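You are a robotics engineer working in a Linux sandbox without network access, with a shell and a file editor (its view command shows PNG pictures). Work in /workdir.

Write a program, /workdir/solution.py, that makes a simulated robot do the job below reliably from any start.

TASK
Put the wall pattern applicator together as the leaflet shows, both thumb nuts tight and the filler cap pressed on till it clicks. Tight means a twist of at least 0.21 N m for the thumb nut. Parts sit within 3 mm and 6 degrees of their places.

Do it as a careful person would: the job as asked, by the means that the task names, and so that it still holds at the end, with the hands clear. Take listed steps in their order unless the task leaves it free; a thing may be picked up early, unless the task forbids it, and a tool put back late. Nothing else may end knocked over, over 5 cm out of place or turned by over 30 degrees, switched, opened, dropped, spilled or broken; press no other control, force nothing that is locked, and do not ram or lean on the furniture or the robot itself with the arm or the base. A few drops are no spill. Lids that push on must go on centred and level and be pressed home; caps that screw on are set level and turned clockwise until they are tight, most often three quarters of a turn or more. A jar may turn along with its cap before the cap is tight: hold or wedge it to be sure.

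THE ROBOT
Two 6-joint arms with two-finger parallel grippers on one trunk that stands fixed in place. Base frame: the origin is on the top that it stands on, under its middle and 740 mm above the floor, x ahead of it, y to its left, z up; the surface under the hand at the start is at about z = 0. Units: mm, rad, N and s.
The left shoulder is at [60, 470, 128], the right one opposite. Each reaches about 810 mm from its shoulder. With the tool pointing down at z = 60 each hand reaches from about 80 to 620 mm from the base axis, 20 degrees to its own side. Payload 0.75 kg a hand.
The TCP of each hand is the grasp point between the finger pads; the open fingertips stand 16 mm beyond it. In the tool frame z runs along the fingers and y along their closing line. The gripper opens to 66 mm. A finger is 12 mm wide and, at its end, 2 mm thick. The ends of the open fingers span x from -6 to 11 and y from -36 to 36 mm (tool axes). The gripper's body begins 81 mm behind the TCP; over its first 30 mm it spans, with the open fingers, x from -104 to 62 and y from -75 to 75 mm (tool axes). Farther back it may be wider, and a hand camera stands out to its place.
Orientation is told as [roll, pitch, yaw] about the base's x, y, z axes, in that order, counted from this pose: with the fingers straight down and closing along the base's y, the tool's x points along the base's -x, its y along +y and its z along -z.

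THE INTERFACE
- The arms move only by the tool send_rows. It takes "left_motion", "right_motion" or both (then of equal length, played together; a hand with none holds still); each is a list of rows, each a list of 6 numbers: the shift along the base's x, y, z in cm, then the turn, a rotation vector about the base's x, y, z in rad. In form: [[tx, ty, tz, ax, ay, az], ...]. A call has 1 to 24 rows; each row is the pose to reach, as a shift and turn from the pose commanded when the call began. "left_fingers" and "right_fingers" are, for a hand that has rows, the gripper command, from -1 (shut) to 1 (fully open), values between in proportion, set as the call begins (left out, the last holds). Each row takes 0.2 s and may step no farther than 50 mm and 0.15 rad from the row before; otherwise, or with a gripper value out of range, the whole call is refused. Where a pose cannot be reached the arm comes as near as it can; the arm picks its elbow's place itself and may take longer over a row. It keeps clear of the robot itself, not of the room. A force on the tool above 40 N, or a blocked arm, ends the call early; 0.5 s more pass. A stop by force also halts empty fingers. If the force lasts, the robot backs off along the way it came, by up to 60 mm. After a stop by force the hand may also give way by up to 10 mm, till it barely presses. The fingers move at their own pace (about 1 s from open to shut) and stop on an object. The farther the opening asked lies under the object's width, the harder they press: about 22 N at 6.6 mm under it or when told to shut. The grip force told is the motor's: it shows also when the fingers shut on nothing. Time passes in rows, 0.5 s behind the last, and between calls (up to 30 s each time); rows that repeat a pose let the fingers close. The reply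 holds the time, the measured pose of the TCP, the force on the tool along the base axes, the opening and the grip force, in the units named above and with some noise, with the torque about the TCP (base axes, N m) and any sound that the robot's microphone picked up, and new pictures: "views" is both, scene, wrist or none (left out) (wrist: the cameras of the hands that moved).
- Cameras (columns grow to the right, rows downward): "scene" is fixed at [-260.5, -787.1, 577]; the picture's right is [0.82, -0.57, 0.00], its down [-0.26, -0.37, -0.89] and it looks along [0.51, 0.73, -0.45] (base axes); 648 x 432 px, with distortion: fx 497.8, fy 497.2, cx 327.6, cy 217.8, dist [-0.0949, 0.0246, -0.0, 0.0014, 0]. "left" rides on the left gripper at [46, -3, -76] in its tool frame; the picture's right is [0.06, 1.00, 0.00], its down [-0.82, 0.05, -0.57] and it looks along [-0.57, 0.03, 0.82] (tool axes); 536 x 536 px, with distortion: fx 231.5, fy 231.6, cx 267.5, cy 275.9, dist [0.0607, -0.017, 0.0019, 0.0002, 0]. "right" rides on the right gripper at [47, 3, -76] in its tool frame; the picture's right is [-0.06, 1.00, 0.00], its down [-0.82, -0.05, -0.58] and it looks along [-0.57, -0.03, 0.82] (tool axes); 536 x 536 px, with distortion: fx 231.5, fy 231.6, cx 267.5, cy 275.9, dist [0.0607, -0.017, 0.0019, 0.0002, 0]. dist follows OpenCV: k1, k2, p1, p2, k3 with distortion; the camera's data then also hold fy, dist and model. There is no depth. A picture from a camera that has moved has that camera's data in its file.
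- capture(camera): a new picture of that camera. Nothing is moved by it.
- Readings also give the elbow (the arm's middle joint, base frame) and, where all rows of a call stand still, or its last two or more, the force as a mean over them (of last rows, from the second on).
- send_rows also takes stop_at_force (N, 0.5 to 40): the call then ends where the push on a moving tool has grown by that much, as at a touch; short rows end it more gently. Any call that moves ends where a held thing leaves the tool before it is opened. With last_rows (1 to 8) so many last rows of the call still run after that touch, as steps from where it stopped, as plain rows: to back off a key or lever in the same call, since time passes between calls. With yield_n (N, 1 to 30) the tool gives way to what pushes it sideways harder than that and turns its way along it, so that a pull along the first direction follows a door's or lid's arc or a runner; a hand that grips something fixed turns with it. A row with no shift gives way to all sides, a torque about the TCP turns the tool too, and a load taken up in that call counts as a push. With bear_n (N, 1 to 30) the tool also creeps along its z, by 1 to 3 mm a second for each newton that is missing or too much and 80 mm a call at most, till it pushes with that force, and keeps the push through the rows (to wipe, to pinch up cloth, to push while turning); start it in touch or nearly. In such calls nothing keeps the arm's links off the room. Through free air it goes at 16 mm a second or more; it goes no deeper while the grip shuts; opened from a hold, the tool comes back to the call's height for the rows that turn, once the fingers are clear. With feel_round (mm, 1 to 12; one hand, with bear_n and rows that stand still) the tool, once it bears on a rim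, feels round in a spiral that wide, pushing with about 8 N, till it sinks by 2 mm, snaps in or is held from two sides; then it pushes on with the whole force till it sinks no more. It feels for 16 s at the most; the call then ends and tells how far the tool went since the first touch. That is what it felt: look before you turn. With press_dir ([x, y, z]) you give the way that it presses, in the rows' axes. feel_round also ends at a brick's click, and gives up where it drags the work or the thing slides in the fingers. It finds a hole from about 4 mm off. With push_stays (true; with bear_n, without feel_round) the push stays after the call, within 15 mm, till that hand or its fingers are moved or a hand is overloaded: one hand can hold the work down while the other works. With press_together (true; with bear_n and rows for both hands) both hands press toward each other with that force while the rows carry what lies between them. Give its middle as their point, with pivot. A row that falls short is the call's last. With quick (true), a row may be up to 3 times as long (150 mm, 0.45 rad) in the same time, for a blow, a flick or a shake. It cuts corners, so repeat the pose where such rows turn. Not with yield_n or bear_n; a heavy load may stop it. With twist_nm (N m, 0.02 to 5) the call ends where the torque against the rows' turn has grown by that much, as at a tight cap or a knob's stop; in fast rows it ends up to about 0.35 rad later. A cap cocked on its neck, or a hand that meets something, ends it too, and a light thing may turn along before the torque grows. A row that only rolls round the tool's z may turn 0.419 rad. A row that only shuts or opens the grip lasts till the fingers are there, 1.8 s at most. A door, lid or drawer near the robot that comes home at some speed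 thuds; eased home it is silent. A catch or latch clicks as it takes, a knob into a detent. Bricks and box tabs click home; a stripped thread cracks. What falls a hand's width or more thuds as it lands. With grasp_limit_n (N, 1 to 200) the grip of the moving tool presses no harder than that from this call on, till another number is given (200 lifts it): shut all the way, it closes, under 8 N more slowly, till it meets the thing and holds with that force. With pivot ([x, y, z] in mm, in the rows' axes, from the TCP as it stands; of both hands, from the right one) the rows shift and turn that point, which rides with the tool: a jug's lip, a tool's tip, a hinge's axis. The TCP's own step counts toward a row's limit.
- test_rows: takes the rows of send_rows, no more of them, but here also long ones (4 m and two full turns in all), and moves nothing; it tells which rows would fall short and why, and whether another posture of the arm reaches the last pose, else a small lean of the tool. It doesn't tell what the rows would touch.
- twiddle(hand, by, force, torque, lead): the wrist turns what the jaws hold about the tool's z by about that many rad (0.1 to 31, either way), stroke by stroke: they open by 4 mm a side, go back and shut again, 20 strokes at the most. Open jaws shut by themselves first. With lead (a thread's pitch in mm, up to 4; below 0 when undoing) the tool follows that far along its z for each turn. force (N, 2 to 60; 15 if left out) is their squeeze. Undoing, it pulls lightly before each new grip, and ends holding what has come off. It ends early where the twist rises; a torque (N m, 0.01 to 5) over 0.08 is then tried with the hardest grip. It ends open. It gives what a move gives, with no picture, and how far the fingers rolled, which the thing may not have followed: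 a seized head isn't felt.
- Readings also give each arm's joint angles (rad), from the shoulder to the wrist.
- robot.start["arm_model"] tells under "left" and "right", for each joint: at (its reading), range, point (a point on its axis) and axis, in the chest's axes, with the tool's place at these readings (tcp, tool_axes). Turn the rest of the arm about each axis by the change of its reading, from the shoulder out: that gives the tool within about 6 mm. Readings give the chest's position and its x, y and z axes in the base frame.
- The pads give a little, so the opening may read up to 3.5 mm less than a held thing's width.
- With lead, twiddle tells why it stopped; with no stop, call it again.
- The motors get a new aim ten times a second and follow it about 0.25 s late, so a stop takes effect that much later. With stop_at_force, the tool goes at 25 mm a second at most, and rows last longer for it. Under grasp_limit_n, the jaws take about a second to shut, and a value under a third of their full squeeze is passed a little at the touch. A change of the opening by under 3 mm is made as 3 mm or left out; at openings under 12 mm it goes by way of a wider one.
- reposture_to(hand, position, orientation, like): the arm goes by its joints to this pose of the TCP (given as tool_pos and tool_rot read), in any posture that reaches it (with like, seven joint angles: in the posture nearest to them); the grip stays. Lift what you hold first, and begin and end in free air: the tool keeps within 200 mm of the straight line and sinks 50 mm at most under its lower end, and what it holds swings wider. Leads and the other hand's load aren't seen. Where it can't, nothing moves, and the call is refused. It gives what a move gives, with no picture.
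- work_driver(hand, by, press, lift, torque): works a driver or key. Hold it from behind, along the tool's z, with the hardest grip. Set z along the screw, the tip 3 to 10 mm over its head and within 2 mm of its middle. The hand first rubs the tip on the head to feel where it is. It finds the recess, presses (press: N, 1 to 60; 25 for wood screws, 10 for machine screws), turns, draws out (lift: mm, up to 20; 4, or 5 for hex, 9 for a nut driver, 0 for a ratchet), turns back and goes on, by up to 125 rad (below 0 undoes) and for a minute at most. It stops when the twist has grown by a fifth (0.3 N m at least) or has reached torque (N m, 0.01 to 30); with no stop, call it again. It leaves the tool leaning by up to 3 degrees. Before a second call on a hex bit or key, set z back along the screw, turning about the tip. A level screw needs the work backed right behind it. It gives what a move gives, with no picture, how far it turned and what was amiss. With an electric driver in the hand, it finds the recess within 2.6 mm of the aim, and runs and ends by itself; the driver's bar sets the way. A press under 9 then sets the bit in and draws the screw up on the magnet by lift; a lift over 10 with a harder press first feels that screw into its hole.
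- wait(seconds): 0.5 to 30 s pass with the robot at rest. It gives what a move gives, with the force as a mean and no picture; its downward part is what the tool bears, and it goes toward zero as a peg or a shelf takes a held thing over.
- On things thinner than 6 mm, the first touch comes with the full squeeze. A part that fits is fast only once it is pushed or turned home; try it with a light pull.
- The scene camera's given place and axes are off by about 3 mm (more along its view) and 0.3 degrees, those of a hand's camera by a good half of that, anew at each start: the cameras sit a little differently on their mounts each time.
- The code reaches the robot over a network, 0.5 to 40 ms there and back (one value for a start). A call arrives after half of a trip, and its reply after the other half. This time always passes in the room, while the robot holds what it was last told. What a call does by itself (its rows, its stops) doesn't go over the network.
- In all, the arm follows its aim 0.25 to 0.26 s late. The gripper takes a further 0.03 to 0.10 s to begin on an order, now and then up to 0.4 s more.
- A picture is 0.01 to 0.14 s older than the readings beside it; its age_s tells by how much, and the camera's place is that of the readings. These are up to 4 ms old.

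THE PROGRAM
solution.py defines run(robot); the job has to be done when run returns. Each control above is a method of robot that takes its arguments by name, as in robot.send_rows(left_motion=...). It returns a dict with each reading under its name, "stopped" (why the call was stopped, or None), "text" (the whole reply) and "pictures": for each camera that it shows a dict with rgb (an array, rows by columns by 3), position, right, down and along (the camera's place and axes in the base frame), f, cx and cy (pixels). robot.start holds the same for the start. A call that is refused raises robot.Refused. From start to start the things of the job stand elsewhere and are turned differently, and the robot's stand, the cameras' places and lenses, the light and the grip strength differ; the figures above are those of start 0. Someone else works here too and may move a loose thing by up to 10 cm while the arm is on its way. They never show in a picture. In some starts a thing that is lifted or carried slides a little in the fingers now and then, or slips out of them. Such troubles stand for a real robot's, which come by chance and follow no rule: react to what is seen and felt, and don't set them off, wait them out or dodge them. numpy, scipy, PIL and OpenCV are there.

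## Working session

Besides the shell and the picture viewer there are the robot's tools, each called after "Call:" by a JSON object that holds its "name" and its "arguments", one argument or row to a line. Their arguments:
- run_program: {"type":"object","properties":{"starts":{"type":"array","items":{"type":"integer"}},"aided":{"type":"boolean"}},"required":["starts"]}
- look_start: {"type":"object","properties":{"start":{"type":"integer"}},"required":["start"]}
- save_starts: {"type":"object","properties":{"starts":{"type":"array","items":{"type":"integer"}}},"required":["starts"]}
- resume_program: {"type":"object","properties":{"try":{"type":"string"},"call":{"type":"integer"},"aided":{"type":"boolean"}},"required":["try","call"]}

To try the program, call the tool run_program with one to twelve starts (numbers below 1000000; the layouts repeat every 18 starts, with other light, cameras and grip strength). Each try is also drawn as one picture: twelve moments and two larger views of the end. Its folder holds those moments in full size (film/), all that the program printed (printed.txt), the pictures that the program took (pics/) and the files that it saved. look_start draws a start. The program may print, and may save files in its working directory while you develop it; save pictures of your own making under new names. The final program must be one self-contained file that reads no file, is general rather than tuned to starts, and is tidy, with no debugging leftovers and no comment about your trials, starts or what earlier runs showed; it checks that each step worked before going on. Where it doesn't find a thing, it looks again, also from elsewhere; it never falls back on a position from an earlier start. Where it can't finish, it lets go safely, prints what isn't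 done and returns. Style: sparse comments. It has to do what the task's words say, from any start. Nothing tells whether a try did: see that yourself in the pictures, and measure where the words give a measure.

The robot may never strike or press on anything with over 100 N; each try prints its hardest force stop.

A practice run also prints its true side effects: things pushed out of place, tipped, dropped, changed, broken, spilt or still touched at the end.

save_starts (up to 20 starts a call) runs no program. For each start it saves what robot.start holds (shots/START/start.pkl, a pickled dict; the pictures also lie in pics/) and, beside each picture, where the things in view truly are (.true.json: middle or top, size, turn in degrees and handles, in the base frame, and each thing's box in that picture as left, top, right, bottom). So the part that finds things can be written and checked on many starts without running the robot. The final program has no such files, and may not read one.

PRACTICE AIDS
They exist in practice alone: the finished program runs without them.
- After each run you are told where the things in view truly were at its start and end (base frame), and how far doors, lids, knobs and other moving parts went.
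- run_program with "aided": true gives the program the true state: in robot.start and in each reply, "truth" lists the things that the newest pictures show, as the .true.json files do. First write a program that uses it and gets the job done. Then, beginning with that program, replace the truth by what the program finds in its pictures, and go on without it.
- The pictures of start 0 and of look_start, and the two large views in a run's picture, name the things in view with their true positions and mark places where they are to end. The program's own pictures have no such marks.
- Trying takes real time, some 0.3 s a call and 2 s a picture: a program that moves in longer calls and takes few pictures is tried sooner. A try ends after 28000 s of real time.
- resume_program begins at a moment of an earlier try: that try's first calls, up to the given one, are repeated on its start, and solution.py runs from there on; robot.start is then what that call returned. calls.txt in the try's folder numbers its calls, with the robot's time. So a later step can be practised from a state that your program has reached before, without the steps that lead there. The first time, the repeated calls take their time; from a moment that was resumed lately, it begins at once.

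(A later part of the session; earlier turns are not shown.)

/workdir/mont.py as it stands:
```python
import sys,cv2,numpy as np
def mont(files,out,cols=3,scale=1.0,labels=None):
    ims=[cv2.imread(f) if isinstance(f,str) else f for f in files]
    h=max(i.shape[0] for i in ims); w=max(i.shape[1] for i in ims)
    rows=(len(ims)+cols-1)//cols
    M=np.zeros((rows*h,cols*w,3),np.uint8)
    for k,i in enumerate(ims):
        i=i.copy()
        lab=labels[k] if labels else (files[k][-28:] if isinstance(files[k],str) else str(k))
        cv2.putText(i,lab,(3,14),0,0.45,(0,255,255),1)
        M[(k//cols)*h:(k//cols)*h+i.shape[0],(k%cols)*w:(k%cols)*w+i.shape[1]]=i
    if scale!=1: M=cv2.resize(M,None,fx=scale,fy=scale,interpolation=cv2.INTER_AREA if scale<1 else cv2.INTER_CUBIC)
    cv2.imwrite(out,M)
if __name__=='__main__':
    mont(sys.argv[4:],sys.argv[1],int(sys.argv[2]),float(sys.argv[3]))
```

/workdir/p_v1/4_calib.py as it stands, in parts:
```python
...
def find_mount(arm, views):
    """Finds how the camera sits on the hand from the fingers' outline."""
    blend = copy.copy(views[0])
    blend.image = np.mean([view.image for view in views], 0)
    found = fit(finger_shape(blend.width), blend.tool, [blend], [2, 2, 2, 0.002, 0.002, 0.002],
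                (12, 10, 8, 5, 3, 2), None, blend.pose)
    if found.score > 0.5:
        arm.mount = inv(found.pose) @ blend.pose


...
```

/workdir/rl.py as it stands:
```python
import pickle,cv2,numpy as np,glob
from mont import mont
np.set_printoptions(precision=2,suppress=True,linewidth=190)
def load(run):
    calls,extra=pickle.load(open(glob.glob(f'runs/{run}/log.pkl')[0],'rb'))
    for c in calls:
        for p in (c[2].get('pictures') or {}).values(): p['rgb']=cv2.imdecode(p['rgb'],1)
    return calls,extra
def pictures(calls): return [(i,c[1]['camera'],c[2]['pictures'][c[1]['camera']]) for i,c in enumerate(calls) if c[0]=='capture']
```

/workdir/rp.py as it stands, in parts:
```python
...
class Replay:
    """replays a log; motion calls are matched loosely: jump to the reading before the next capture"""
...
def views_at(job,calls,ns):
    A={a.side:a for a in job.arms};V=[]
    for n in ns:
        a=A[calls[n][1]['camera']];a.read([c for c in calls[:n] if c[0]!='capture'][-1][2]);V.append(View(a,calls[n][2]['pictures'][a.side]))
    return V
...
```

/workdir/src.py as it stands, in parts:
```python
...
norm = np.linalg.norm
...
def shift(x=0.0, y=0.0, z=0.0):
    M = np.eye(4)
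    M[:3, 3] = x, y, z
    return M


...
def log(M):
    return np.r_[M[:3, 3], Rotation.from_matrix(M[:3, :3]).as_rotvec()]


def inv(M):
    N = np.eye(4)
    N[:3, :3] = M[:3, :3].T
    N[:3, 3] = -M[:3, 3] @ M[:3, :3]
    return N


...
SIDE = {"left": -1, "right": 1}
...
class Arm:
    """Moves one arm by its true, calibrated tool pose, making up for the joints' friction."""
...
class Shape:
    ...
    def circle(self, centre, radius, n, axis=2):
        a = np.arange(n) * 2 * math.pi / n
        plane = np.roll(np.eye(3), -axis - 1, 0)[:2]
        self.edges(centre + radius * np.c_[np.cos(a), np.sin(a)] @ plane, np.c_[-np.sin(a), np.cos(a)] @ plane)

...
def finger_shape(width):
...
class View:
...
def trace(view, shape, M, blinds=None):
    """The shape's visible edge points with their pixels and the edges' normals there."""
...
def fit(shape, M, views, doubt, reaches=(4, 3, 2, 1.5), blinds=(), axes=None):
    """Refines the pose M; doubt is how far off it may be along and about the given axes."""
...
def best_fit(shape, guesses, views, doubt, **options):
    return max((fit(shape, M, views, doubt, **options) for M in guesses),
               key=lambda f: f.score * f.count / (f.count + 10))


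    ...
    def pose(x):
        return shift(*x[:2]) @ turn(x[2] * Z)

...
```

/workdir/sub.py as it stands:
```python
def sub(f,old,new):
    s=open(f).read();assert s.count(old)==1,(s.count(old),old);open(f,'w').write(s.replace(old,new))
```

```bash
cd /workdir; ls runs | grep 027; cat lg.py; for s in 202 ; do ls runs/027_start$s; cat runs/027_start$s/printed.txt; tail -5 runs/027_start$s/calls.txt; done; for s in 198 206 210; do grep -c TROUBLE runs/027_start$s/log.txt; grep -E "TROUBLE|CRASH|FAILED" runs/027_start$s/log.txt; grep STEP runs/027_start$s/log.txt | awk '{printf "%s ", $NF}'; echo; done
```

```text
027_start198
027_start199
027_start200
027_start201
027_start202
027_start203
027_start205
027_start206
027_start207
027_start210
027_start212
027_start214
"""python3 lg.py run step [maxlines] [grep-out]"""
import sys,re
L=open(f'runs/{sys.argv[1]}/log.txt').read().split('\n');on=False;out=[]
for l in L:
    w=l.split()
    if len(w)>2 and w[1]=='STEP': on=w[2] in sys.argv[2].split(',')
    if on and not(len(sys.argv)>4 and len(w)>1 and w[1] in sys.argv[4].split(',')): out.append(re.sub(r'\[ ','[',re.sub(r' +',' ',l)).replace('; the commanded pose is now the measured one','')[:170])
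print('\n'.join(out[:int(sys.argv[3]) if len(sys.argv)>3 else 60]))
calls.txt
film
film.png
pics
printed.txt
solution.py
67 110.2 s capture
68 113.5 s send_rows
69 113.5 s capture
70 119.1 s send_rows
71 123.7 s send_rows
0
156.10 294.30 398.90 511.50 570.10 624.70 666.40 727.60 778.60 830.00 895.20 964.00 1011.70 1165.70 1396.50 
1
201 TROUBLE bearing block it is not where it was
154.10 283.20 387.50 513.00 565.80 609.70 661.60 723.20 771.00 823.60 931.10 993.20 1055.40 1258.80 1471.00 
0
191.20 272.30 375.30 476.90 523.00 565.90 676.70 722.60 771.60 825.90 900.70 1000.10 1055.30 1256.60 1457.10 
```

```bash
cd /workdir && for s in 199 201 203; do echo $s; ls runs/027_start$s; tail -3 runs/027_start$s/calls.txt; cat runs/027_start$s/printed.txt; done; free -m; cat /sys/fs/cgroup/memory.max /sys/fs/cgroup/memory.events /sys/fs/cgroup/memory.peak 2>/dev/null; dmesg 2>/dev/null | tail -5; cat rp.py; cat cache.py
```

```text
199
pics
printed.txt
solution.py
201
pics
printed.txt
solution.py
203
pics
printed.txt
solution.py
               total        used        free      shared  buff/cache   available
Mem:            3984         295        3756          13         114        3689
Swap:              0           0           0
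from rl import *
import src,time,os
exec(open('dev0.py').read(),src.__dict__)
from src import *
class Replay:
    """replays a log; motion calls are matched loosely: jump to the reading before the next capture"""
    Refused=KeyError
    def __init__(s,calls): s.calls=calls[:1];s.all=calls;s.start=calls[0][2];s.n=0
    def nextcap(s): return next((n for n in range(s.n+1,len(s.all)) if s.all[n][0]=='capture'),len(s.all))
    def send_rows(s,**kw):
        side='left' if 'left_motion' in kw else 'right';n=s.nextcap()
        return [c for c in s.all[:n] if c[0]!='capture'][-1][2]
    def capture(s,**kw):
        s.n=s.nextcap();s.calls=s.all[:s.n+1];assert s.all[s.n][1]==kw;return s.all[s.n][2]
def views_at(job,calls,ns):
    A={a.side:a for a in job.arms};V=[]
    for n in ns:
        a=A[calls[n][1]['camera']];a.read([c for c in calls[:n] if c[0]!='capture'][-1][2]);V.append(View(a,calls[n][2]['pictures'][a.side]))
    return V
def job_at(run,step):
    calls,(LOG,S)=load(run);r=Replay(calls);r.start=calls[S[step]['call']][2];return restore(r,S[step]),calls,LOG
"""python3 cache.py run.. -> v/<run>.pkl ; get(run) -> job, views, truth"""
from rp import *
import sys,glob
def alltruth(calls):
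    T=[]
    for c in calls:
        for t in c[2].get('truth',[]):
            if not any(t['name']==u['name'] and norm(np.array(t['centre'])-u['centre'])<5 for u in T): T.append(t)
    return T
def get(run):
    job,V,T=pickle.load(open(f'v/{run}.pkl','rb'))
    out=[]
    for side,q,width,pic in V:
        a=[a for a in job.arms if a.side==side][0];a.q,a.width=q,width
        out.append(View(a,{**pic,'rgb':cv2.imdecode(pic['rgb'],1)}))
    return job,out,T
RUNS=[os.path.basename(p) for p in sorted(glob.glob('runs/02[23]_start*'))]
if __name__=='__main__':
  for run in sys.argv[1:]:
    job,V,calls=prepared(run);job.robot=None
    for a in job.arms: a.robot=None
    pics=[p for _,_,p in pictures(calls)]
    pickle.dump((job,[(v.arm.side,v.q,v.width,{**p,'rgb':cv2.imencode('.png',p['rgb'])[1]}) for v,p in zip(V,pics)],alltruth(calls)),open(f'v/{run}.pkl','wb'))tail: cannot open 'runs/027_start199/calls.txt' for reading: No such file or directory
tail: cannot open 'runs/027_start201/calls.txt' for reading: No such file or directory
tail: cannot open 'runs/027_start203/calls.txt' for reading: No such file or directory
```

```bash
cd /workdir && cat t1.py; python3 lg.py 027_start200 5 70 last,frame | cut -c1-190
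```

```text
# offline: stock-taking on the survey runs -> v/stock_<run>.pkl
from rp import *
import sys
run=sys.argv[1];calls,_=load(run);r=src.TAP[0]=Replay(calls);job=Job(r);t=time.time();job.prepare()
pickle.dump((snapshot(job),calls[-1][2]),open(f'v/stock_{run}.pkl','wb'))
bad=[l for l in src.TXT if 'None' in l and 'stand' not in l]
print(run[-3:],'%ds'%(time.time()-t),'unknown',[p.kind.name for p in job.parts if not p.known],bad,[l[9:50] for l in src.TXT if 'found wiper 0' in l or 'found wiper 1' in l],sum(len(c.cloud) for c in job.clutter),[(p.kind.name,p.pose[2,2].round(1)) for p in job.parts if p.known and p.pose[2,2]<.95])
678 STEP 5 bearing block t 1592.10
678 plan bearing block True right [-0. 0. -1.] 0.15 [265.51 -128.93 44. ] [0. 0. 1.]
682 pick bearing block score 0.86/291 [0.5 2.13 -0.48 -0.02 0.18 -0.43]
682 plan bearing block True right [-0. 0. -1.] 0.15 [265.51 -128.93 44. ] [0. 0. 1.]
690 gripped 12.90 23.90 [-1.45 0.02 0.25 0. -0. -0.01] [-0.2 0.4 6.4]
694 slide? bearing block score 0.52/84 [-0.2 -0.01 -0.85 0.03 -0.82 -0.02]
694 load bearing block score 0.52/84 [-0.43 -0.02 -0.39 0.03 -0.65 -0.02]
698 aligned [-0.29 0.2 -0.64] [0.14 0.14 -0.01]
699 entered [-0.68 -2.44 10.02 -0.45 0.27 -0.11] [0.7 2.3 4. ]
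700 entered [-0.71 -2.38 9.91 -0.57 0.37 -0.1 ] [-1. 0.7 10.5]
703 aligned [-0.11 0.41 -0.65] [-0.15 0.12 -0.18]
704 entered [-0.87 -2.52 9.91 -0.68 0.31 -0.1 ] [-0.7 2.4 5.2]
705 entered [-0.97 -2.52 9.91 -0.68 0.31 -0.1 ] [-1.8 0. 12.2]
710 aligned [-0.16 -0.3 -0.46] [-0.26 0.1 -0.01]
711 entered [-1.52 0.18 11.91 -0.45 0.32 -0.11] [-0.9 -0.6 11.1]
712 entered [-2.22 -0.54 11.98 -0.8 0.46 0.01] [-2.3 -1.1 14.5]
713 felt [0.1 -2.12 10.23 -1.89 0.48 0.54] [0.9 2.6 5.1] ['the right tool went since the first touch: [-2.3, 1.3, -1.6]']
713 entered [0.1 -2.12 10.23 -1.89 0.48 0.54] [0.9 2.6 5.1]
716 slide? bearing block score 0.50/86 [-0.03 0.03 0.06 0.02 -0.82 -0.04]
716 load bearing block score 0.51/84 [0.02 0.03 -0.06 0.02 -0.39 -0.03]
719 aligned [0.03 0.23 1.54] [-0.09 0.17 -0.72]
720 entered [0.18 -2.58 9.79 -0.68 0.41 -0.8 ] [0.4 2.7 7.9]
721 entered [0.08 -2.62 9.78 -0.8 0.46 -0.79] [-0.9 -0.1 13.8]
724 CRASH Traceback (most recent call last):
 File "solution.py", line 1937, in run
 try: main(robot)
 ~~~~^^^^^^^
 File "solution.py", line 1945, in main
 try: job.mount(kind, seat)
 ~~~~~~~~~^^^^^^^^^^^^
 File "solution.py", line 1932, in mount
 return _mount(job, kind, seat)
 File "solution.py", line 1827, in mount
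 return self.seat(part, seat)
 ~~~~~~~~~^^^^^^^^^^^^
 File "solution.py", line 1807, in seat
 goal = self.insert(arm, seat)
 File "solution.py", line 1672, in insert
 miss = arm.align(shift(*offset, entry + 2.5) @ goal @ inv(arm.held), arm.held[:3, 3],
 angle=min(0.02, 0.5 / part.shape.radius))
 File "solution.py", line 298, in align
 self.step([move + up * Z + aside * side for up, aside in HOP], twist)
 ~~~~~~~~~^^^^^^^^^^^^^^^^^^^^^^^^^^^^^^^^^^^^^^^^^^^^^^^^^^^^^^^^^^^^
 File "solution.py", line 281, in step
 self.send([shift(*move) @ turned for move in shifts], **options)
 ~~~~~~~~~^^^^^^^^^^^^^^^^^^^^^^^^^^^^^^^^^^^^^^^^^^^^^^^^^^^^^^^
 File "solution.py", line 200, in send
 self.read(self.robot.send_rows(**options))
 ~~~~~~~~~~~~~~~~~~~~^^^^^^^^^^^
 File "solution.py", line 1896, in f
 if (r.get('t') or 0) > LIMIT[0]: raise RuntimeError('dev time limit')
 ^^^^^^^^^^^^^^^^^^^^^^^^^^^^^^^^^^^^
RuntimeError: dev time limit
```

```bash
cd /workdir && for s in 200 205 207 212 214; do echo == $s; grep -E "STEP|TROUBLE|CRASH|FAILED" runs/027_start$s/log.txt | cut -c1-150 | awk '/STEP/{printf "[%s %s] ", $3, $NF; next}{print "\n" $0}' | uniq | head -30; echo; done
```

```text
== 200
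[0 165.80] [1 246.40] [2 291.80] 
126 TROUBLE bearing block it is not where it was
[3 447.20] 
251 TROUBLE bearing block it does not go in

323 TROUBLE bearing block it does not go in

393 TROUBLE bearing block it does not go in

464 TROUBLE bearing block it does not go in
[4 1186.90] 
568 TROUBLE bearing block it does not go in

637 TROUBLE bearing block it does not go in
[5 1592.10] 
724 CRASH Traceback (most recent call last):

== 205
[0 127.00] [1 209.40] [2 256.90] [3 300.80] [4 354.30] [5 401.30] [6 446.70] [7 506.70] [8 556.90] [9 660.60] 
329 TROUBLE wiper there is no way to hold it

347 TROUBLE wiper it is not where it was

410 TROUBLE wiper it is not at its place

429 TROUBLE wiper it is not where it was

483 TROUBLE wiper there is no way to hold it

545 TROUBLE wiper the grip missed

552 TROUBLE wiper there is no way to hold it

620 TROUBLE wiper the grip missed

620 FAILED wiper the grip missed
[10 1308.70] [11 1362.00] [12 1420.20] [13 1646.00] 
790 CRASH Traceback (most recent call last):

== 207
[0 130.80] [1 218.40] [2 297.90] [3 349.50] [4 392.20] [5 435.40] [6 478.90] [7 539.00] [8 594.80] 
340 TROUBLE scoop roller it is not at its place

391 TROUBLE scoop roller it is nowhere to be seen

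429 TROUBLE scoop roller it is nowhere to be seen

467 TROUBLE scoop roller it is nowhere to be seen

505 TROUBLE scoop roller it is nowhere to be seen

543 TROUBLE scoop roller it is nowhere to be seen

581 TROUBLE scoop roller it is nowhere to be seen

619 TROUBLE scoop roller it is nowhere to be seen

619 FAILED scoop roller it is nowhere to be seen
[9 1162.30] 
674 TROUBLE wiper it is not at its place

730 TROUBLE wiper there is no way to hold it

744 TROUBLE wiper it is not where it was

757 TROUBLE wiper it is not where it was

810 TROUBLE wiper there is no way to hold it

860 CRASH Traceback (most recent call last):

== 212
[0 131.00] [1 208.90] [2 313.90] [3 418.80] [4 465.90] [5 512.80] [6 560.50] [7 624.70] [8 672.60] [9 721.60] 
384 TROUBLE wiper it is not at its place

439 TROUBLE wiper there is no way to hold it

501 TROUBLE wiper the grip missed

509 TROUBLE wiper it is not where it was

577 TROUBLE wiper the grip missed

585 TROUBLE wiper it is not where it was

640 TROUBLE wiper there is no way to hold it

693 TROUBLE wiper it is not where it was

693 FAILED wiper it is not where it was
[10 1429.50] [11 1533.30] [12 1598.10] 
827 CRASH Traceback (most recent call last):

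== 214
[0 130.40] [1 206.90] [2 264.90] [3 321.90] [4 375.00] [5 492.60] 
251 TROUBLE bearing block the arm fell short

321 TROUBLE bearing block row 1 steps farther than a row can; nothing moved

321 TROUBLE bearing block row 1 steps farther than a row can; nothing moved

321 TROUBLE bearing block row 1 steps farther than a row can; nothing moved

321 TROUBLE bearing block row 1 steps farther than a row can; nothing moved

321 TROUBLE bearing block row 1 steps farther than a row can; nothing moved

321 TROUBLE bearing block row 1 steps farther than a row can; nothing moved

321 TROUBLE bearing block row 1 steps farther than a row can; nothing moved

321 FAILED bearing block row 1 steps farther than a row can; nothing moved
[6 645.50] 
321 TROUBLE sponge roller there is no room for the hand

321 TROUBLE sponge roller there is no room for the hand

321 TROUBLE sponge roller there is no room for the hand

321 TROUBLE sponge roller there is no room for the hand

321 TROUBLE sponge roller there is no room for the hand

321 TROUBLE sponge roller there is no room for the hand
```

```bash
cd /workdir && cat sh.py | head -30; grep -E "load|frame|gripped|seen" runs/027_start200/log.txt | sed -E 's/ +/ /g' | cut -c1-130 | awk '$1<260' | tail -32; python3 lg.py 027_start200 4 200 last,frame,aligned | tail -22
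```

```text
"""show logged fits: python3 sh.py run n1 n2 ... [-c cols] [-r radius]"""
from rl import *
import src,sys
from src import *
KN={k.name:k.shape for k in vars(src).values() if isinstance(k,Kind)};KN['frame']=FRAME
class FA: pass
def mkview(calls,LOG,n):
    p=list(calls[n][2]['pictures'].values())[0];es=[e for e in LOG if e[0]==n]
    a=FA();a.q=np.zeros(6);a.width=es[0][6] if es else 66;T=es[0][4] if es else np.eye(4);a.tool=lambda q:T;a.mount=inv(T)@es[0][5] if es else np.eye(4)
    return View(a,p),es
def show(run,ns,r=130,cols=3,sz=600,gam=.7,plain=False,centre=None):
    calls,(LOG,_)=load(run);ims=[]
    for n in ns:
        while calls[n][0]!='capture': n-=1
        v,es=mkview(calls,LOG,n);c=np.array([268,215.]);pts=[]
        for e in es:
            p=trace(v,KN[e[2]],e[7],())[1];pts.append(p)
            if e[2]!='frame' and len(p): c=(p.min(0)+p.max(0))/2
        if centre is not None: c=np.array(centre,float)
        sc=sz/(2*r);A=np.array([[sc,0,sz/2-c[0]*sc],[0,sc,sz/2-c[1]*sc]])
        im=cv2.warpAffine((255*(v.rgb[:,:,::-1]/255)**gam).astype('u1'),A,(sz,sz),flags=cv2.INTER_CUBIC)
        for p,col in zip(pts,[(0,0,255),(255,0,255),(255,255,0)]*5):
            for q in (p*sc+A[:,2]) if not plain else []: cv2.circle(im,tuple(np.round(q*16).astype(int)),18,col,-1,cv2.LINE_AA,4)
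        ims.append(im)
    mont(ims,'v/a.png',cols,labels=[str(n) for n in ns])
if __name__=='__main__':
    import argparse;P=argparse.ArgumentParser();P.add_argument('run');P.add_argument('n',type=int,nargs='+');P.add_argument('-r',type=int,default=130);P.add_argument('-c',type=int,default=3);P.add_argument('-s',type=int,default=500);P.add_argument('-p',action='store_true')
    a=P.parse_args();show(a.run,a.n,a.r,a.c,a.s,plain=a.p)
83 gripped 13.40 23.80 [ 0.68 -0.29 -0.15 -0. -0. -0. ] [ 0.6 -1.4 4.8]
86 load bearing block score 0.88/73 [ 0.29 0.02 0.18 0. -1.46 0.01]
86 frame score 0.73/110 [ 0.95 -0.25 0.73 0.01 0.12 0.14]
97 frame score 0.79/136 [ 1.46 -0.22 1.05 -0.02 0.16 0.1 ]
97 seen bearing block score 0.94/89 [-0.01 -0.2 0.95 0.17 0.22 0.7 ]
108 gripped 13.40 24.50 [ 0.67 -2.43 0.68 0. 0. -0. ] [ 0.4 -2.7 5.2]
111 load bearing block score 0.91/74 [-0.13 0.03 1.19 0.01 -1.86 -0. ]
111 frame score 0.96/128 [ 1.51 -0.54 0.28 0.01 0.08 0.14]
121 frame score 0.96/158 [ 1.59 -0.38 0.54 0.01 0.12 0.1 ]
121 seen bearing block score 0.92/106 [ 0.13 -0.02 1.45 0.23 0.76 -0.27]
148 gripped 12.90 24.50 [ 0.36 -0.59 -0.01 0.01 0. -0. ] [0.1 0.8 7.3]
152 load bearing block score 0.60/70 [ 1.31 0. -2.08 0. -1.3 -0. ]
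177 gripped 13.40 23.40 [ 0.41 -0.78 1.51 0.01 0. -0. ] [0.5 0.8 5. ]
180 load bearing block score 0.85/74 [ 0.4 -0.01 -0.06 -0.01 -1.75 0.02]
180 frame score 0.72/162 [ 1.05 -0.74 0.03 -0.02 0. 0.15]
191 frame score 0.83/201 [ 1.01 -0.09 0.67 -0.05 0.06 0.17]
191 seen bearing block score 0.88/109 [-0.53 -0.24 1.58 -0.08 -1.22 -0.35]
203 gripped 12.90 24.40 [-0.45 -0.02 0.71 0. 0. -0. ] [-0.7 -0.8 4.5]
206 load bearing block score 0.44/78 [ 0.16 -0.02 -0.07 0.01 -0.34 -0.01]
206 frame score 0.84/101 [ 0.22 0.21 -1.04 -0.13 0.04 0.21]
230 load bearing block score 0.53/74 [ 1.05 -0. -1.55 0.01 -0.94 -0.02]
230 frame score 0.77/101 [ 0.24 -1.09 -1.26 -0.08 0.04 0.1 ]
256 load bearing block score 0.61/74 [-0.01 -0. 0.06 0. 0.1 -0.01]
628 entered [-0.62 -2.83 12.73 -1.04 0.45 0.35] [-1.1 -1.3 13.7]
634 entered [-0.52 0.72 12.49 -0.65 0.59 0.23] [-1.6 -1.3 10.1]
635 entered [-0.97 -0.01 12.28 -0.94 0.8 0.25] [-1.5 -1.2 15. ]
636 felt [-0.08 3.12 10.07 -1.82 0.99 0.78] [-1.1 -0.5 1.1] ['the right tool went since the first touch: [-1.1, -3.6, -2.5]', 'stopped in row 2 (right hand): it sank and 
636 entered [-0.08 3.12 10.07 -1.82 0.99 0.78] [-1.1 -0.5 1.1]
637 TROUBLE bearing block it does not go in
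642 slide? bearing block score 0.45/66 [1.74 -0. -2.83 0. 2.56 -0.01]
642 load bearing block score 0.44/72 [-0.01 -0. -0.03 0. -0.36 -0.01]
647 put -0.74 [0.1 -0.2 7.5]
650 plan bearing block True right [-0. 0. -1.] 1.62 [317.5 -129.84 44. ] [0. 0. 1.]
654 pick bearing block score 0.76/291 [-0.81 -2.22 0.85 -0.14 -0.07 -0.42]
654 plan bearing block True right [-0. -0. -1.] 1.62 [317.5 -129.84 44. ] [0. 0. 1.]
662 gripped 12.90 23.10 [0.5 -0.15 0.68 -0.01 0. 0. ] [-0.7 1. 4.8]
665 slide? bearing block score 0.63/70 [1.06 -0.03 -2.51 -0.03 -1.12 0.01]
665 load bearing block score 0.63/70 [1.06 -0.03 -2.51 -0.03 -1.12 0.01]
670 entered [0.27 0.84 11.15 0.73 -0.55 -0.43] [-1. -0.4 11. ]
671 entered [1.07 2.5 9.03 1.08 -0.7 -0.42] [0.2 0.1 9.8]
672 sunk [1.11 2.54 8.91 1.44 -0.9 -0.41] [-2.6 -2.9 18.4]
673 more [1.13 2.54 8.91 1.44 -0.96 -0.41] [-3.9 -4.3 20.9]
674 more [1.16 2.51 8.89 1.62 -1.06 -0.4 ] [-4.6 -5.7 24.1]
678 seen bearing block score 0.86/106 [0.01 -0.03 1.29 0.23 -0.72 -0.01]
678 truth bearing block [316.0, -128.0, 57.0] yaw 90.0 tilt 0
```

```bash
cd /workdir && python3 sh.py 027_start200 180 206 230 256 665 694 -r 60 -c 3 -s 450; python3 - <<'EOF'
from rp import *
import glob
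for run in sorted(glob.glob('runs/027_*/log.pkl')):
    run=run.split('/')[1];calls,(LOG,S)=load(run)
    r=Replay(calls)
    for side,A in zip(SIDE,S[0]['arms']):
        a=Arm(r,side);print(run,side,log(inv(a.mount)@np.array(A['mount']))*[1,1,1,57,57,57],np.array(A['mount'])[:3,3])
EOF
```

```text
027_start198 left [ 0.36  0.93 -0.86  0.01  0.1  -0.16] [ 46.05  -2.31 -77.35]
027_start198 right [ 3.74  1.15  0.67 -0.04  0.04  0.15] [ 44.26   5.38 -76.1 ]
027_start200 left [ 0.28 -1.92  2.2   0.04  0.09  0.01] [ 46.52  -2.26 -72.96]
027_start200 right [-0.33 -2.89  6.35  0.04 -0.05 -0.02] [ 45.42   1.14 -68.97]
027_start205 left [ 1.47  1.28 -1.76 -0.01  0.09  0.11] [ 46.6   -1.15 -77.79]
027_start205 right [-0.09 -2.4   0.95 -0.03 -0.05  0.06] [ 46.48   3.4  -73.51]
027_start206 left [ 1.3   0.83 -1.69  0.05  0.1   0.1 ] [ 46.71  -1.24 -77.68]
027_start206 right [ 2.34 -0.7  -0.02  0.04  0.04  0.12] [ 46.86   4.12 -75.39]
027_start207 left [ 1.52 -0.83 -0.77 -0.07  0.1   0.13] [ 47.66  -1.59 -76.48]
027_start207 right [-1.25  0.63 -3.62 -0.01 -0.06 -0.01] [ 47.99   2.91 -79.03]
027_start210 left [ 1.37 -1.28 -0.34  0.07  0.13  0.12] [ 47.73  -1.98 -75.71]
027_start210 right [ 0.59 -1.18  1.82 -0.02  0.04  0.05] [ 47.     3.41 -73.44]
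027_start212 left [-2.37 -0.18  2.95  0.01  0.05  0.17] [ 44.91  -4.94 -73.56]
027_start212 right [ 0.32 -0.04 -1.88 -0.01 -0.01  0.19] [ 46.45   2.51 -77.22]
027_start214 left [-0.57 -2.45 -3.42 -0.01  0.09 -0.03] [ 50.63  -3.68 -77.18]
027_start214 right [ 0.21  0.2  -1.89 -0.04 -0.04 -0.02] [ 48.03   3.99 -77.39]
```

View /workdir/v/a.png

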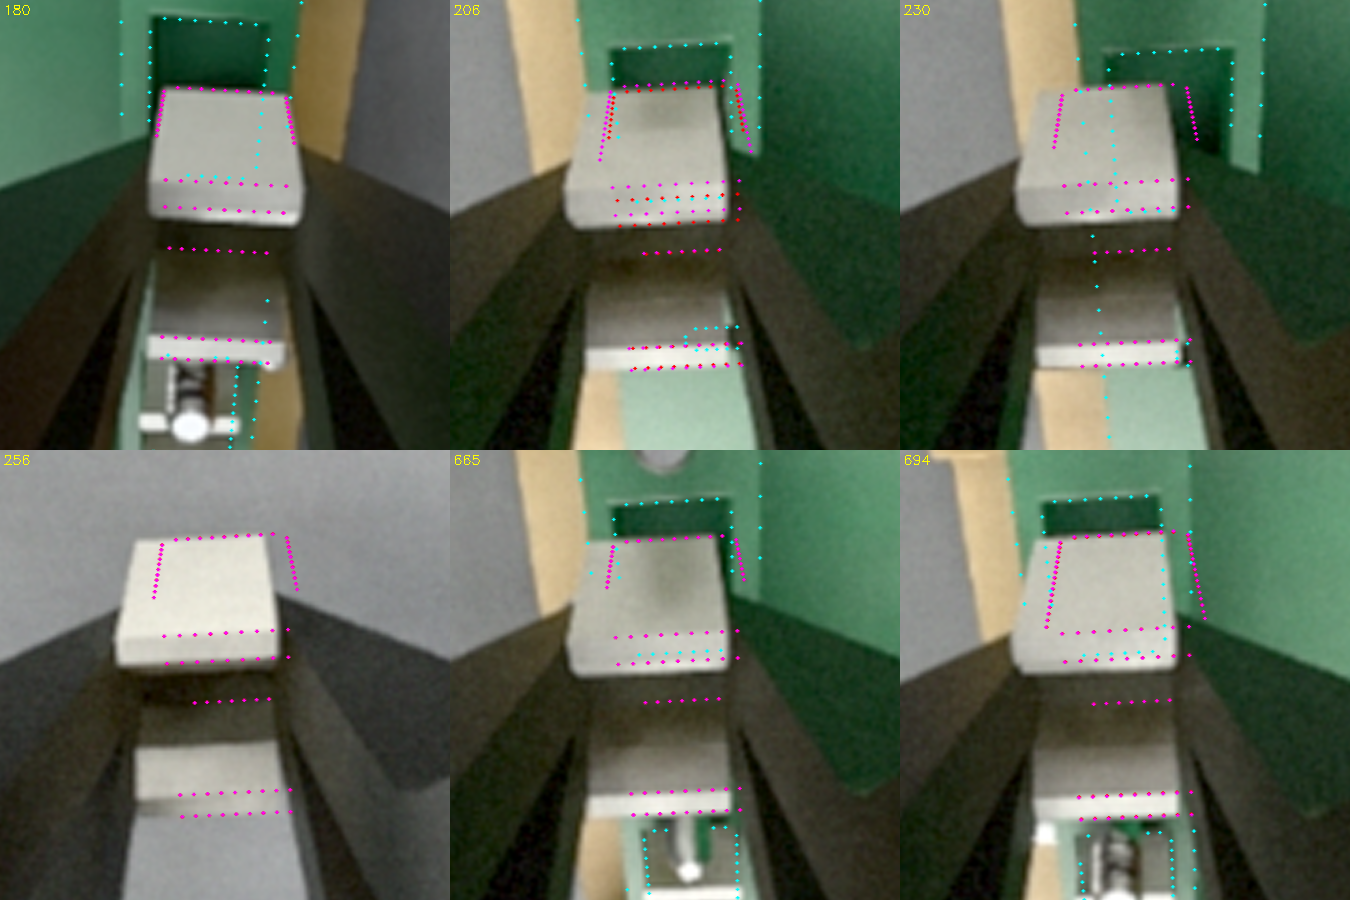

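```bash
cd /workdir && cat > m10.py <<'EOF'
from rp import *
import glob,sys
def blends(run):
    calls,_=load(run);r=Replay(calls);out=[]
    caps=[n for n,c in enumerate(calls) if c[0]=='capture'][:18]
    class J: arms=[Arm(r,s) for s in SIDE]
    for k,a in enumerate(J.arms):
        V=views_at(J,calls,caps[9*k:9*k+9]);b=copy.copy(V[0]);b.image=np.mean([v.image for v in V],0);a.robot=None
        out.append((run,a,b))
    return out
if __name__=='__main__':
    B=[b for p in sorted(glob.glob('runs/02[2347]_*/log.pkl')) for b in blends(p.split('/')[1])]
    for _,_,b in B: b.image=b.image.astype(np.float16);b.rgb=None
    pickle.dump(B,open('v/blends.pkl','wb'));print(len(B))
EOF
python3 m10.py 2>&1 | tail -3; cat > m11.py <<'EOF'
from rp import *
B=pickle.load(open('v/blends.pkl','rb'));ims=[]
for run,a,b in B:
    b.image=b.image.astype(np.float32);sh=finger_shape(b.width)
    old=fit(sh,b.tool,[b],[2,2,2,.002,.002,.002],(12,10,8,5,3,2),None,b.pose)
    F=[fit(sh,b.pose@shift(x,y)@b.back@b.tool,[b],[2,2,2,.002,.002,.002],(6,5,3,2),None,b.pose) for x in (-4,-2,0,2,4) for y in (-4,-2,0,2,4)]
    new=max(F,key=lambda f:f.score)
    d=lambda f:log(inv(a.mount)@inv(f.pose)@b.pose)[:3]
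    flag=norm(d(old)-d(new))>.7
    print(run[4:],a.side,'%.2f'%old.score,d(old),'%.2f'%new.score,d(new),'***'*int(flag))
    if flag:
        im=cv2.resize((255*(b.image[150:400,:,::-1]/255)**.6).astype('u1'),None,fx=1.4,fy=1.4)
        for f,c in (old,(0,0,255)),(new,(0,255,0)):
            for p in trace(b,sh,f.pose)[1]: cv2.circle(im,tuple(((p-[0,150])*1.4).round().astype(int)),1,c,-1)
        ims.append(im)
mont(ims,'v/a.png',2)
EOF
python3 m11.py 2>&1 | tail -70
```

```text
64
start100 left 1.00 [-0.39 -0.5  -0.6 ] 1.00 [-0.37 -0.5  -0.6 ] 
start100 right 1.00 [-1.76 -2.34 -1.17] 1.00 [-1.76 -2.34 -1.17] 
start101 left 1.00 [ 0.5  -1.16  1.02] 1.00 [ 0.51 -1.14  1.01] 
start101 right 1.00 [-1.93  1.3   1.47] 1.00 [-1.93  1.32  1.46] 
start102 left 1.00 [1.36 0.43 0.03] 1.00 [1.39 0.45 0.02] 
start102 right 1.00 [-0.05 -1.86  3.42] 1.00 [-0.02 -1.86  3.43] 
start103 left 1.00 [0.67 0.26 1.02] 1.00 [0.69 0.28 1.01] 
start103 right 1.00 [0.16 0.27 0.84] 1.00 [0.19 0.27 0.84] 
start104 left 1.00 [ 1.02 -0.55 -1.97] 1.00 [ 1.05 -0.58 -1.95] 
start104 right 1.00 [ 0.92 -0.4   2.79] 1.00 [ 0.95 -0.38  2.78] 
start105 left 1.00 [ 1.76  0.5  -2.11] 1.00 [ 1.79  0.5  -2.11] 
start105 right 0.71 [ 0.73 -3.21  8.62] 1.00 [ 3.55 -1.14 -0.23] ***
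start106 left 1.00 [ 0.56  0.73 -0.3 ] 1.00 [ 0.59  0.73 -0.3 ] 
start106 right 1.00 [ 0.36 -0.15 -3.41] 1.00 [ 0.38 -0.15 -3.41] 
start107 left 1.00 [-1.35  0.4   3.73] 1.00 [-1.35  0.42  3.71] 
start107 right 1.00 [-0.71  1.93  0.8 ] 1.00 [-0.7   1.95  0.79] 
start108 left 1.00 [ 0.49 -0.47  2.98] 1.00 [ 0.5  -0.46  2.98] 
start108 right 1.00 [-1.75 -0.6   4.17] 1.00 [-1.73 -0.61  4.17] 
start109 left 0.99 [0.84 0.63 2.63] 1.00 [0.85 0.63 2.62] 
start109 right 0.71 [-1.4  -2.54  3.37] 1.00 [ 1.3  -0.51 -5.55] ***
start110 left 1.00 [-0.23  2.11 -3.27] 1.00 [-0.22  2.11 -3.27] 
start110 right 1.00 [-0.83  0.73  2.09] 1.00 [-0.82  0.75  2.08] 
start111 left 1.00 [ 2.12  0.07 -0.53] 1.00 [ 2.15  0.08 -0.53] 
start111 right 1.00 [ 0.91 -0.45  0.87] 1.00 [ 0.93 -0.44  0.87] 
start112 left 1.00 [ 0.16 -0.39  3.68] 1.00 [ 0.18 -0.38  3.67] 
start112 right 1.00 [-0.24 -1.29  4.59] 1.00 [-0.23 -1.27  4.58] 
start113 left 1.00 [ 0.71 -0.98  1.01] 1.00 [ 0.74 -0.97  1.01] 
start113 right 1.00 [0.9  0.6  2.04] 1.00 [0.93 0.62 2.03] 
start114 left 1.00 [-0.94  0.31  4.1 ] 1.00 [-0.94  0.33  4.09] 
start114 right 1.00 [-1.04  0.04 -2.14] 1.00 [-1.01  0.04 -2.14] 
start115 left 1.00 [-1.86 -0.43  1.27] 1.00 [-1.84 -0.44  1.27] 
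start115 right 1.00 [ 1.23 -0.75 -2.11] 1.00 [ 1.27 -0.75 -2.11] 
start116 left 1.00 [ 1.   -2.54  3.64] 1.00 [ 1.01 -2.54  3.64] 
start116 right 1.00 [-0.65 -4.07 -3.62] 1.00 [-0.63 -4.1  -3.6 ] 
start117 left 1.00 [-2.6   0.88 -1.19] 1.00 [-2.61  0.88 -1.19] 
start117 right 1.00 [-0.81  1.61  2.22] 1.00 [-0.79  1.64  2.21] 
start0 left 1.00 [ 0.08  0.56 -0.92] 1.00 [ 0.09  0.57 -0.92] 
start0 right 1.00 [-1.66 -1.43  1.13] 1.00 [-1.65 -1.44  1.14] 
start1 left 1.00 [ 0.7   0.62 -1.4 ] 1.00 [ 0.73  0.61 -1.39] 
start1 right 1.00 [ 0.45  0.23 -0.83] 1.00 [ 0.46  0.24 -0.84] 
start16 left 1.00 [-0.24 -2.37  1.91] 1.00 [-0.21 -2.39  1.92] 
start16 right 1.00 [ 0.18  1.14 -0.86] 1.00 [ 0.2   1.15 -0.87] 
start3 left 1.00 [ 0.73 -0.52  0.85] 1.00 [ 0.74 -0.51  0.84] 
start3 right 1.00 [-0.01  1.94  0.24] 1.00 [0.   1.97 0.23] 
start5 left 1.00 [ 1.94 -0.61  0.99] 1.00 [ 1.97 -0.61  0.99] 
start5 right 1.00 [ 0.48 -0.14  1.93] 1.00 [ 0.5  -0.12  1.92] 
start9 left 1.00 [-0.67  1.77  0.14] 1.00 [-0.66  1.78  0.14] 
start9 right 1.00 [ 0.38 -1.86 -1.18] 1.00 [ 0.41 -1.88 -1.16] 
start198 left 1.00 [ 0.36  0.94 -0.86] 1.00 [ 0.39  0.97 -0.87] 
start198 right 1.00 [3.74 1.15 0.67] 1.00 [3.77 1.18 0.66] 
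start200 left 0.99 [ 0.28 -1.92  2.2 ] 0.99 [ 0.3  -1.92  2.2 ] 
start200 right 0.69 [-0.33 -2.89  6.35] 1.00 [ 2.08 -1.17 -2.51] ***
start205 left 1.00 [ 1.47  1.28 -1.77] 1.00 [ 1.51  1.28 -1.76] 
start205 right 1.00 [-0.09 -2.4   0.95] 1.00 [-0.06 -2.41  0.96] 
start206 left 1.00 [ 1.3   0.83 -1.69] 1.00 [ 1.33  0.83 -1.69] 
start206 right 1.00 [ 2.34 -0.71 -0.02] 1.00 [ 2.37 -0.7  -0.03] 
start207 left 0.98 [ 1.52 -0.83 -0.76] 1.00 [ 1.5  -0.82 -0.77] 
start207 right 1.00 [-1.25  0.63 -3.62] 1.00 [-1.23  0.63 -3.61] 
start210 left 1.00 [ 1.37 -1.28 -0.34] 1.00 [ 1.41 -1.28 -0.35] 
start210 right 1.00 [ 0.59 -1.18  1.83] 1.00 [ 0.62 -1.17  1.83] 
start212 left 1.00 [-2.37 -0.18  2.96] 1.00 [-2.36 -0.17  2.95] 
start212 right 1.00 [ 0.32 -0.04 -1.88] 1.00 [ 0.33 -0.03 -1.88] 
start214 left 1.00 [-0.57 -2.45 -3.42] 1.00 [-0.57 -2.47 -3.41] 
start214 right 1.00 [ 0.21  0.2  -1.89] 1.00 [ 0.24  0.2  -1.89] 
```

```bash
cd /workdir && python3 - <<'EOF'
from sub import sub
sub('p/4_calib.py','''    found = fit(finger_shape(blend.width), blend.tool, [blend], [2, 2, 2, 0.002, 0.002, 0.002],
                (12, 10, 8, 5, 3, 2), None, blend.pose)
''','''    guesses = [blend.pose @ shift(*offset) @ blend.back @ blend.tool
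               for offset in itertools.product((-4, -2, 0, 2, 4), (-4, -2, 0, 2, 4), (-3, 3))]
    found = best_fit(finger_shape(blend.width), guesses, [blend], [2, 2, 2, 0.002, 0.002, 0.002],
                     reaches=(6, 5, 3, 2), blinds=None, axes=blend.pose)
''')
EOF
python3 lg.py 027_start205 9 42 frame | cut -c1-170; echo; python3 lg.py 027_start212 9 22 frame
```

```text
323 STEP 9 wiper t 660.60
323 plan wiper True right [-0. 0. -1.]
329 pick wiper score 0.63/380 [6.22 1.44 -1.54 0.07 -9.18 0.58]
329 last 0.62 168 [335.83 -210.29 7.44] paint wiper [360.0, -207.0, 5.0] yaw -88.0 tilt 81
329 TROUBLE wiper there is no way to hold it
338 found wiper 0.64 [394.19 -172.91 27.98] [-0.01 0. 1. ] None
338 plan wiper True right [-0.64 -0.01 -0.77] 0.94 [351.57 128.84 40.5 ] [0. 0. 1.]
342 pick wiper score 0.51/180 [14.27 -10.65 3.22 -0.66 -82.33 -0.54]
342 last 0.47 49 [379.97 -162.38 8.6 ] None
342 plan wiper False right [0. 0. -1.] 2.40 [300. 0. 190.] [0.71 0. 0.71]
347 pick wiper score 0.46/274 [3.39 -12.99 -0.34 0.11 -0.07 -0.05]
347 last 0.64 115 [379.25 -149.39 11.92] None
347 TROUBLE wiper it is not where it was
357 found wiper 0.76 [357.23 -208.4 4.72] [0.99 0. 0.14] paint wiper [360.0, -207.0, 5.0] yaw -88.0 tilt 81
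357 plan wiper False right [-0. 0. -1.] 2.37 [300. 0. 190.] [0.71 0. 0.71]
362 pick wiper score 0.66/435 [-3.17 0.82 0.52 -0.57 1.24 -1.43]
362 last 0.78 209 [335.96 -210.01 -1.51] paint wiper [360.0, -207.0, 5.0] yaw -88.0 tilt 81
362 plan wiper False right [-0.03 0.02 -1. ] 1.98 [300. 0. 190.] [0.71 0. 0.71]
370 gripped 44.10 33.00 [-0.63 0.85 -7.47 -0.01 0. 0. ] [0.3 -0.9 -0.3]
374 slide? wiper score 0.65/155 [-0.08 -0.13 -2.84 -0.09 1.56 -0.1 ]
374 load wiper score 0.65/155 [-0.08 -0.13 -2.84 -0.09 1.56 -0.1 ]
378 offered wiper score 0.97/216 [1.28 -1.29 -0.89 -0.61 -0.75 -0.1 ]
378 true [298.33 18.05 204.07] paint wiper [297.0, 19.0, 206.0] yaw 11.0 tilt 46
386 gripped 11.30 33.30 [1.02 2.75 3.03 0. 0. -0.01] [-0.7 0.2 2.3]
394 slide? wiper score 0.96/69 [0.08 -0.01 2.47 -0.06 1.96 0.23]
394 load wiper score 0.96/69 [0.08 -0.01 2.47 -0.06 1.96 0.23]
399 aligned [0.05 0.41 1.61] [0.13 0.26 -0.27]
400 entered [0.27 0.65 12.34 0.3 0.36 -0.11] [-0.9 2.6 -0.3]
401 sunk [-0.01 1.04 3.4 0.41 0.36 -0.08] [0.7 -1.1 1.9]
402 more [0.38 1.05 0.4 0.41 0.36 -0.12] [0.5 -0.7 1.5]
406 seen wiper score 0.50/86 [-0.23 0.03 22.58 -0.84 0.62 0.19]
408 seen wiper score 0.45/273 [-0.24 0.51 10.43 -0.83 -0.74 0.08]
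410 seen wiper score 0.39/447 [-0.51 0.33 7.54 0.37 2.08 0.08]
410 truth paint wiper [350.0, 130.0, 63.0] yaw -90.0 tilt 4
410 TROUBLE wiper it is not at its place
419 found wiper 0.94 [407.11 -164.08 27.98] [-0.01 0. 1. ] None
419 plan wiper True right [-0.64 -0.01 -0.77] 0.94 [351.57 128.84 40.5 ] [0. 0. 1.]
425 pick wiper score 0.54/255 [28.55 -17.64 10.46 0.13 -90.02 -0.46]
425 last 0.63 97 [378.79 -146.3 15.62] None
425 plan wiper False right [0.01 0.13 -0.99] 1.66 [220. -100. 190.] [0.71 0. 0.71]
429 pick wiper score 0.48/404 [3.31 2. -0.39 0.32 0.02 0.28]
429 last 0.60 121 [378.35 -148.27 18.95] None

351 STEP 9 wiper t 721.60
351 plan wiper True right [-0.5 0. -0.87] 0.79 [402.87 77.8 40.5 ] [0. 0. 1.]
358 pick wiper score 0.83/206 [0.24 -2.82 -2.93 -0.18 -0.11 0.37]
358 last 1.00 70 [460.17 -211.69 2.59] paint wiper [461.0, -210.0, 28.0] yaw -90.0 tilt 2
358 plan wiper True right [-0.5 0. -0.87] 0.79 [402.87 77.8 40.5 ] [0. 0. 1.]
365 gripped 11.20 31.80 [0.7 0.72 1.43 -0.01 -0. -0.01] [-0.6 0.6 2.5]
368 slide? wiper score 0.88/42 [0.03 0.03 -0.49 -0.01 -0.98 -0.42]
368 load wiper score 0.83/42 [0. 0.05 -0.22 -0.01 -0.7 -0.47]
374 aligned [-0.03 -0.19 -0.59] [0.23 0.1 -0.25]
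375 entered [0.03 0.14 11.2 0.17 0.09 -0.01] [-1. -1.5 -0.1]
376 sunk [0.31 0.32 2.33 0.16 0.13 0.01] [0.2 1. 0. ]
380 seen wiper score 0.58/67 [0.12 0. 11.83 0.61 0.67 0.14]
382 seen wiper score 0.39/228 [1.51 -0.01 10.31 -1.21 -1.56 0.14]
384 seen wiper score 0.34/343 [0.11 0.15 1.04 0.91 2.29 0.46]
384 truth paint wiper [400.0, 80.0, 63.0] yaw -90.0 tilt 4
384 TROUBLE wiper it is not at its place
434 found wiper 0.68 [454.1 -226.35 27.98] [0. 0. 1.] None
434 plan wiper True right [0.5 0. -0.87] 1.53 [402.87 77.8 40.5 ] [0. 0. 1.]
439 pick wiper score 0.94/126 [-5.79 -14.1 -28.53 0.21 -9.52 0.29]
439 last 0.88 32 [460.01 -212.4 -23.08] None
439 TROUBLE wiper there is no way to hold it
488 found wiper 0.70 [453.91 -226.47 27.98] [0. 0. 1.] None
```

```bash
cd /workdir && grep -h "seen wiper" runs/027_*/log.txt runs/024_*/log.txt| sed -E 's/ +/ /g' | head -24; python3 sh.py 027_start212 380 382 384 -r 268 -c 3 -s 536; cp v/a.png v/b1.png; python3 sh.py 027_start205 406 408 410 -r 268 -c 3 -s 536;  python3 mont.py v/a.png 1 0.9 v/b1.png v/a.png
```

```text
415 seen wiper score 0.55/65 [ 0.15 -0.06 12.42 0.09 0.89 0.13]
417 seen wiper score 0.49/193 [ 0.11 0.27 -0.58 0.15 1.64 0.31]
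419 seen wiper score 0.59/326 [-0.18 0.99 0.7 0.74 2.81 0.15]
406 seen wiper score 0.50/86 [-0.23 0.03 22.58 -0.84 0.62 0.19]
408 seen wiper score 0.45/273 [-0.24 0.51 10.43 -0.83 -0.74 0.08]
410 seen wiper score 0.39/447 [-0.51 0.33 7.54 0.37 2.08 0.08]
442 seen wiper score 0.89/93 [ 0.29 -0.1 0.65 -0.12 0.66 0.09]
444 seen wiper score 0.80/262 [ 1.24 -0.3 1.07 0.16 -0.55 0.01]
670 seen wiper score 0.36/89 [-0.36 -0.01 7.12 2.26 1.74 -0.6 ]
672 seen wiper score 0.29/253 [ 0.17 -0.07 7.4 2.14 1.06 -0.5 ]
674 seen wiper score 0.26/419 [-0.14 0.01 10.62 1.77 2.2 -0.75]
416 seen wiper score 0.80/97 [-0.08 0.02 -1.13 0.16 -1.17 -0.21]
418 seen wiper score 0.54/223 [-0.15 0.13 0.85 1.66 -1.2 -0.18]
380 seen wiper score 0.58/67 [ 0.12 0. 11.83 0.61 0.67 0.14]
382 seen wiper score 0.39/228 [ 1.51 -0.01 10.31 -1.21 -1.56 0.14]
384 seen wiper score 0.34/343 [0.11 0.15 1.04 0.91 2.29 0.46]
416 seen wiper score 0.64/66 [-0.06 -0.04 5.63 -2.06 -0.55 -0.27]
598 seen wiper score 0.48/99 [ 0.04 -0.06 20.85 -0.22 0.76 -0.02]
400 seen wiper score 0.74/66 [-0.19 0.02 -7.73 0.34 -1.29 -0.28]
438 seen wiper score 0.35/91 [-0. -0.07 3.72 0.5 0.37 -0.21]
```

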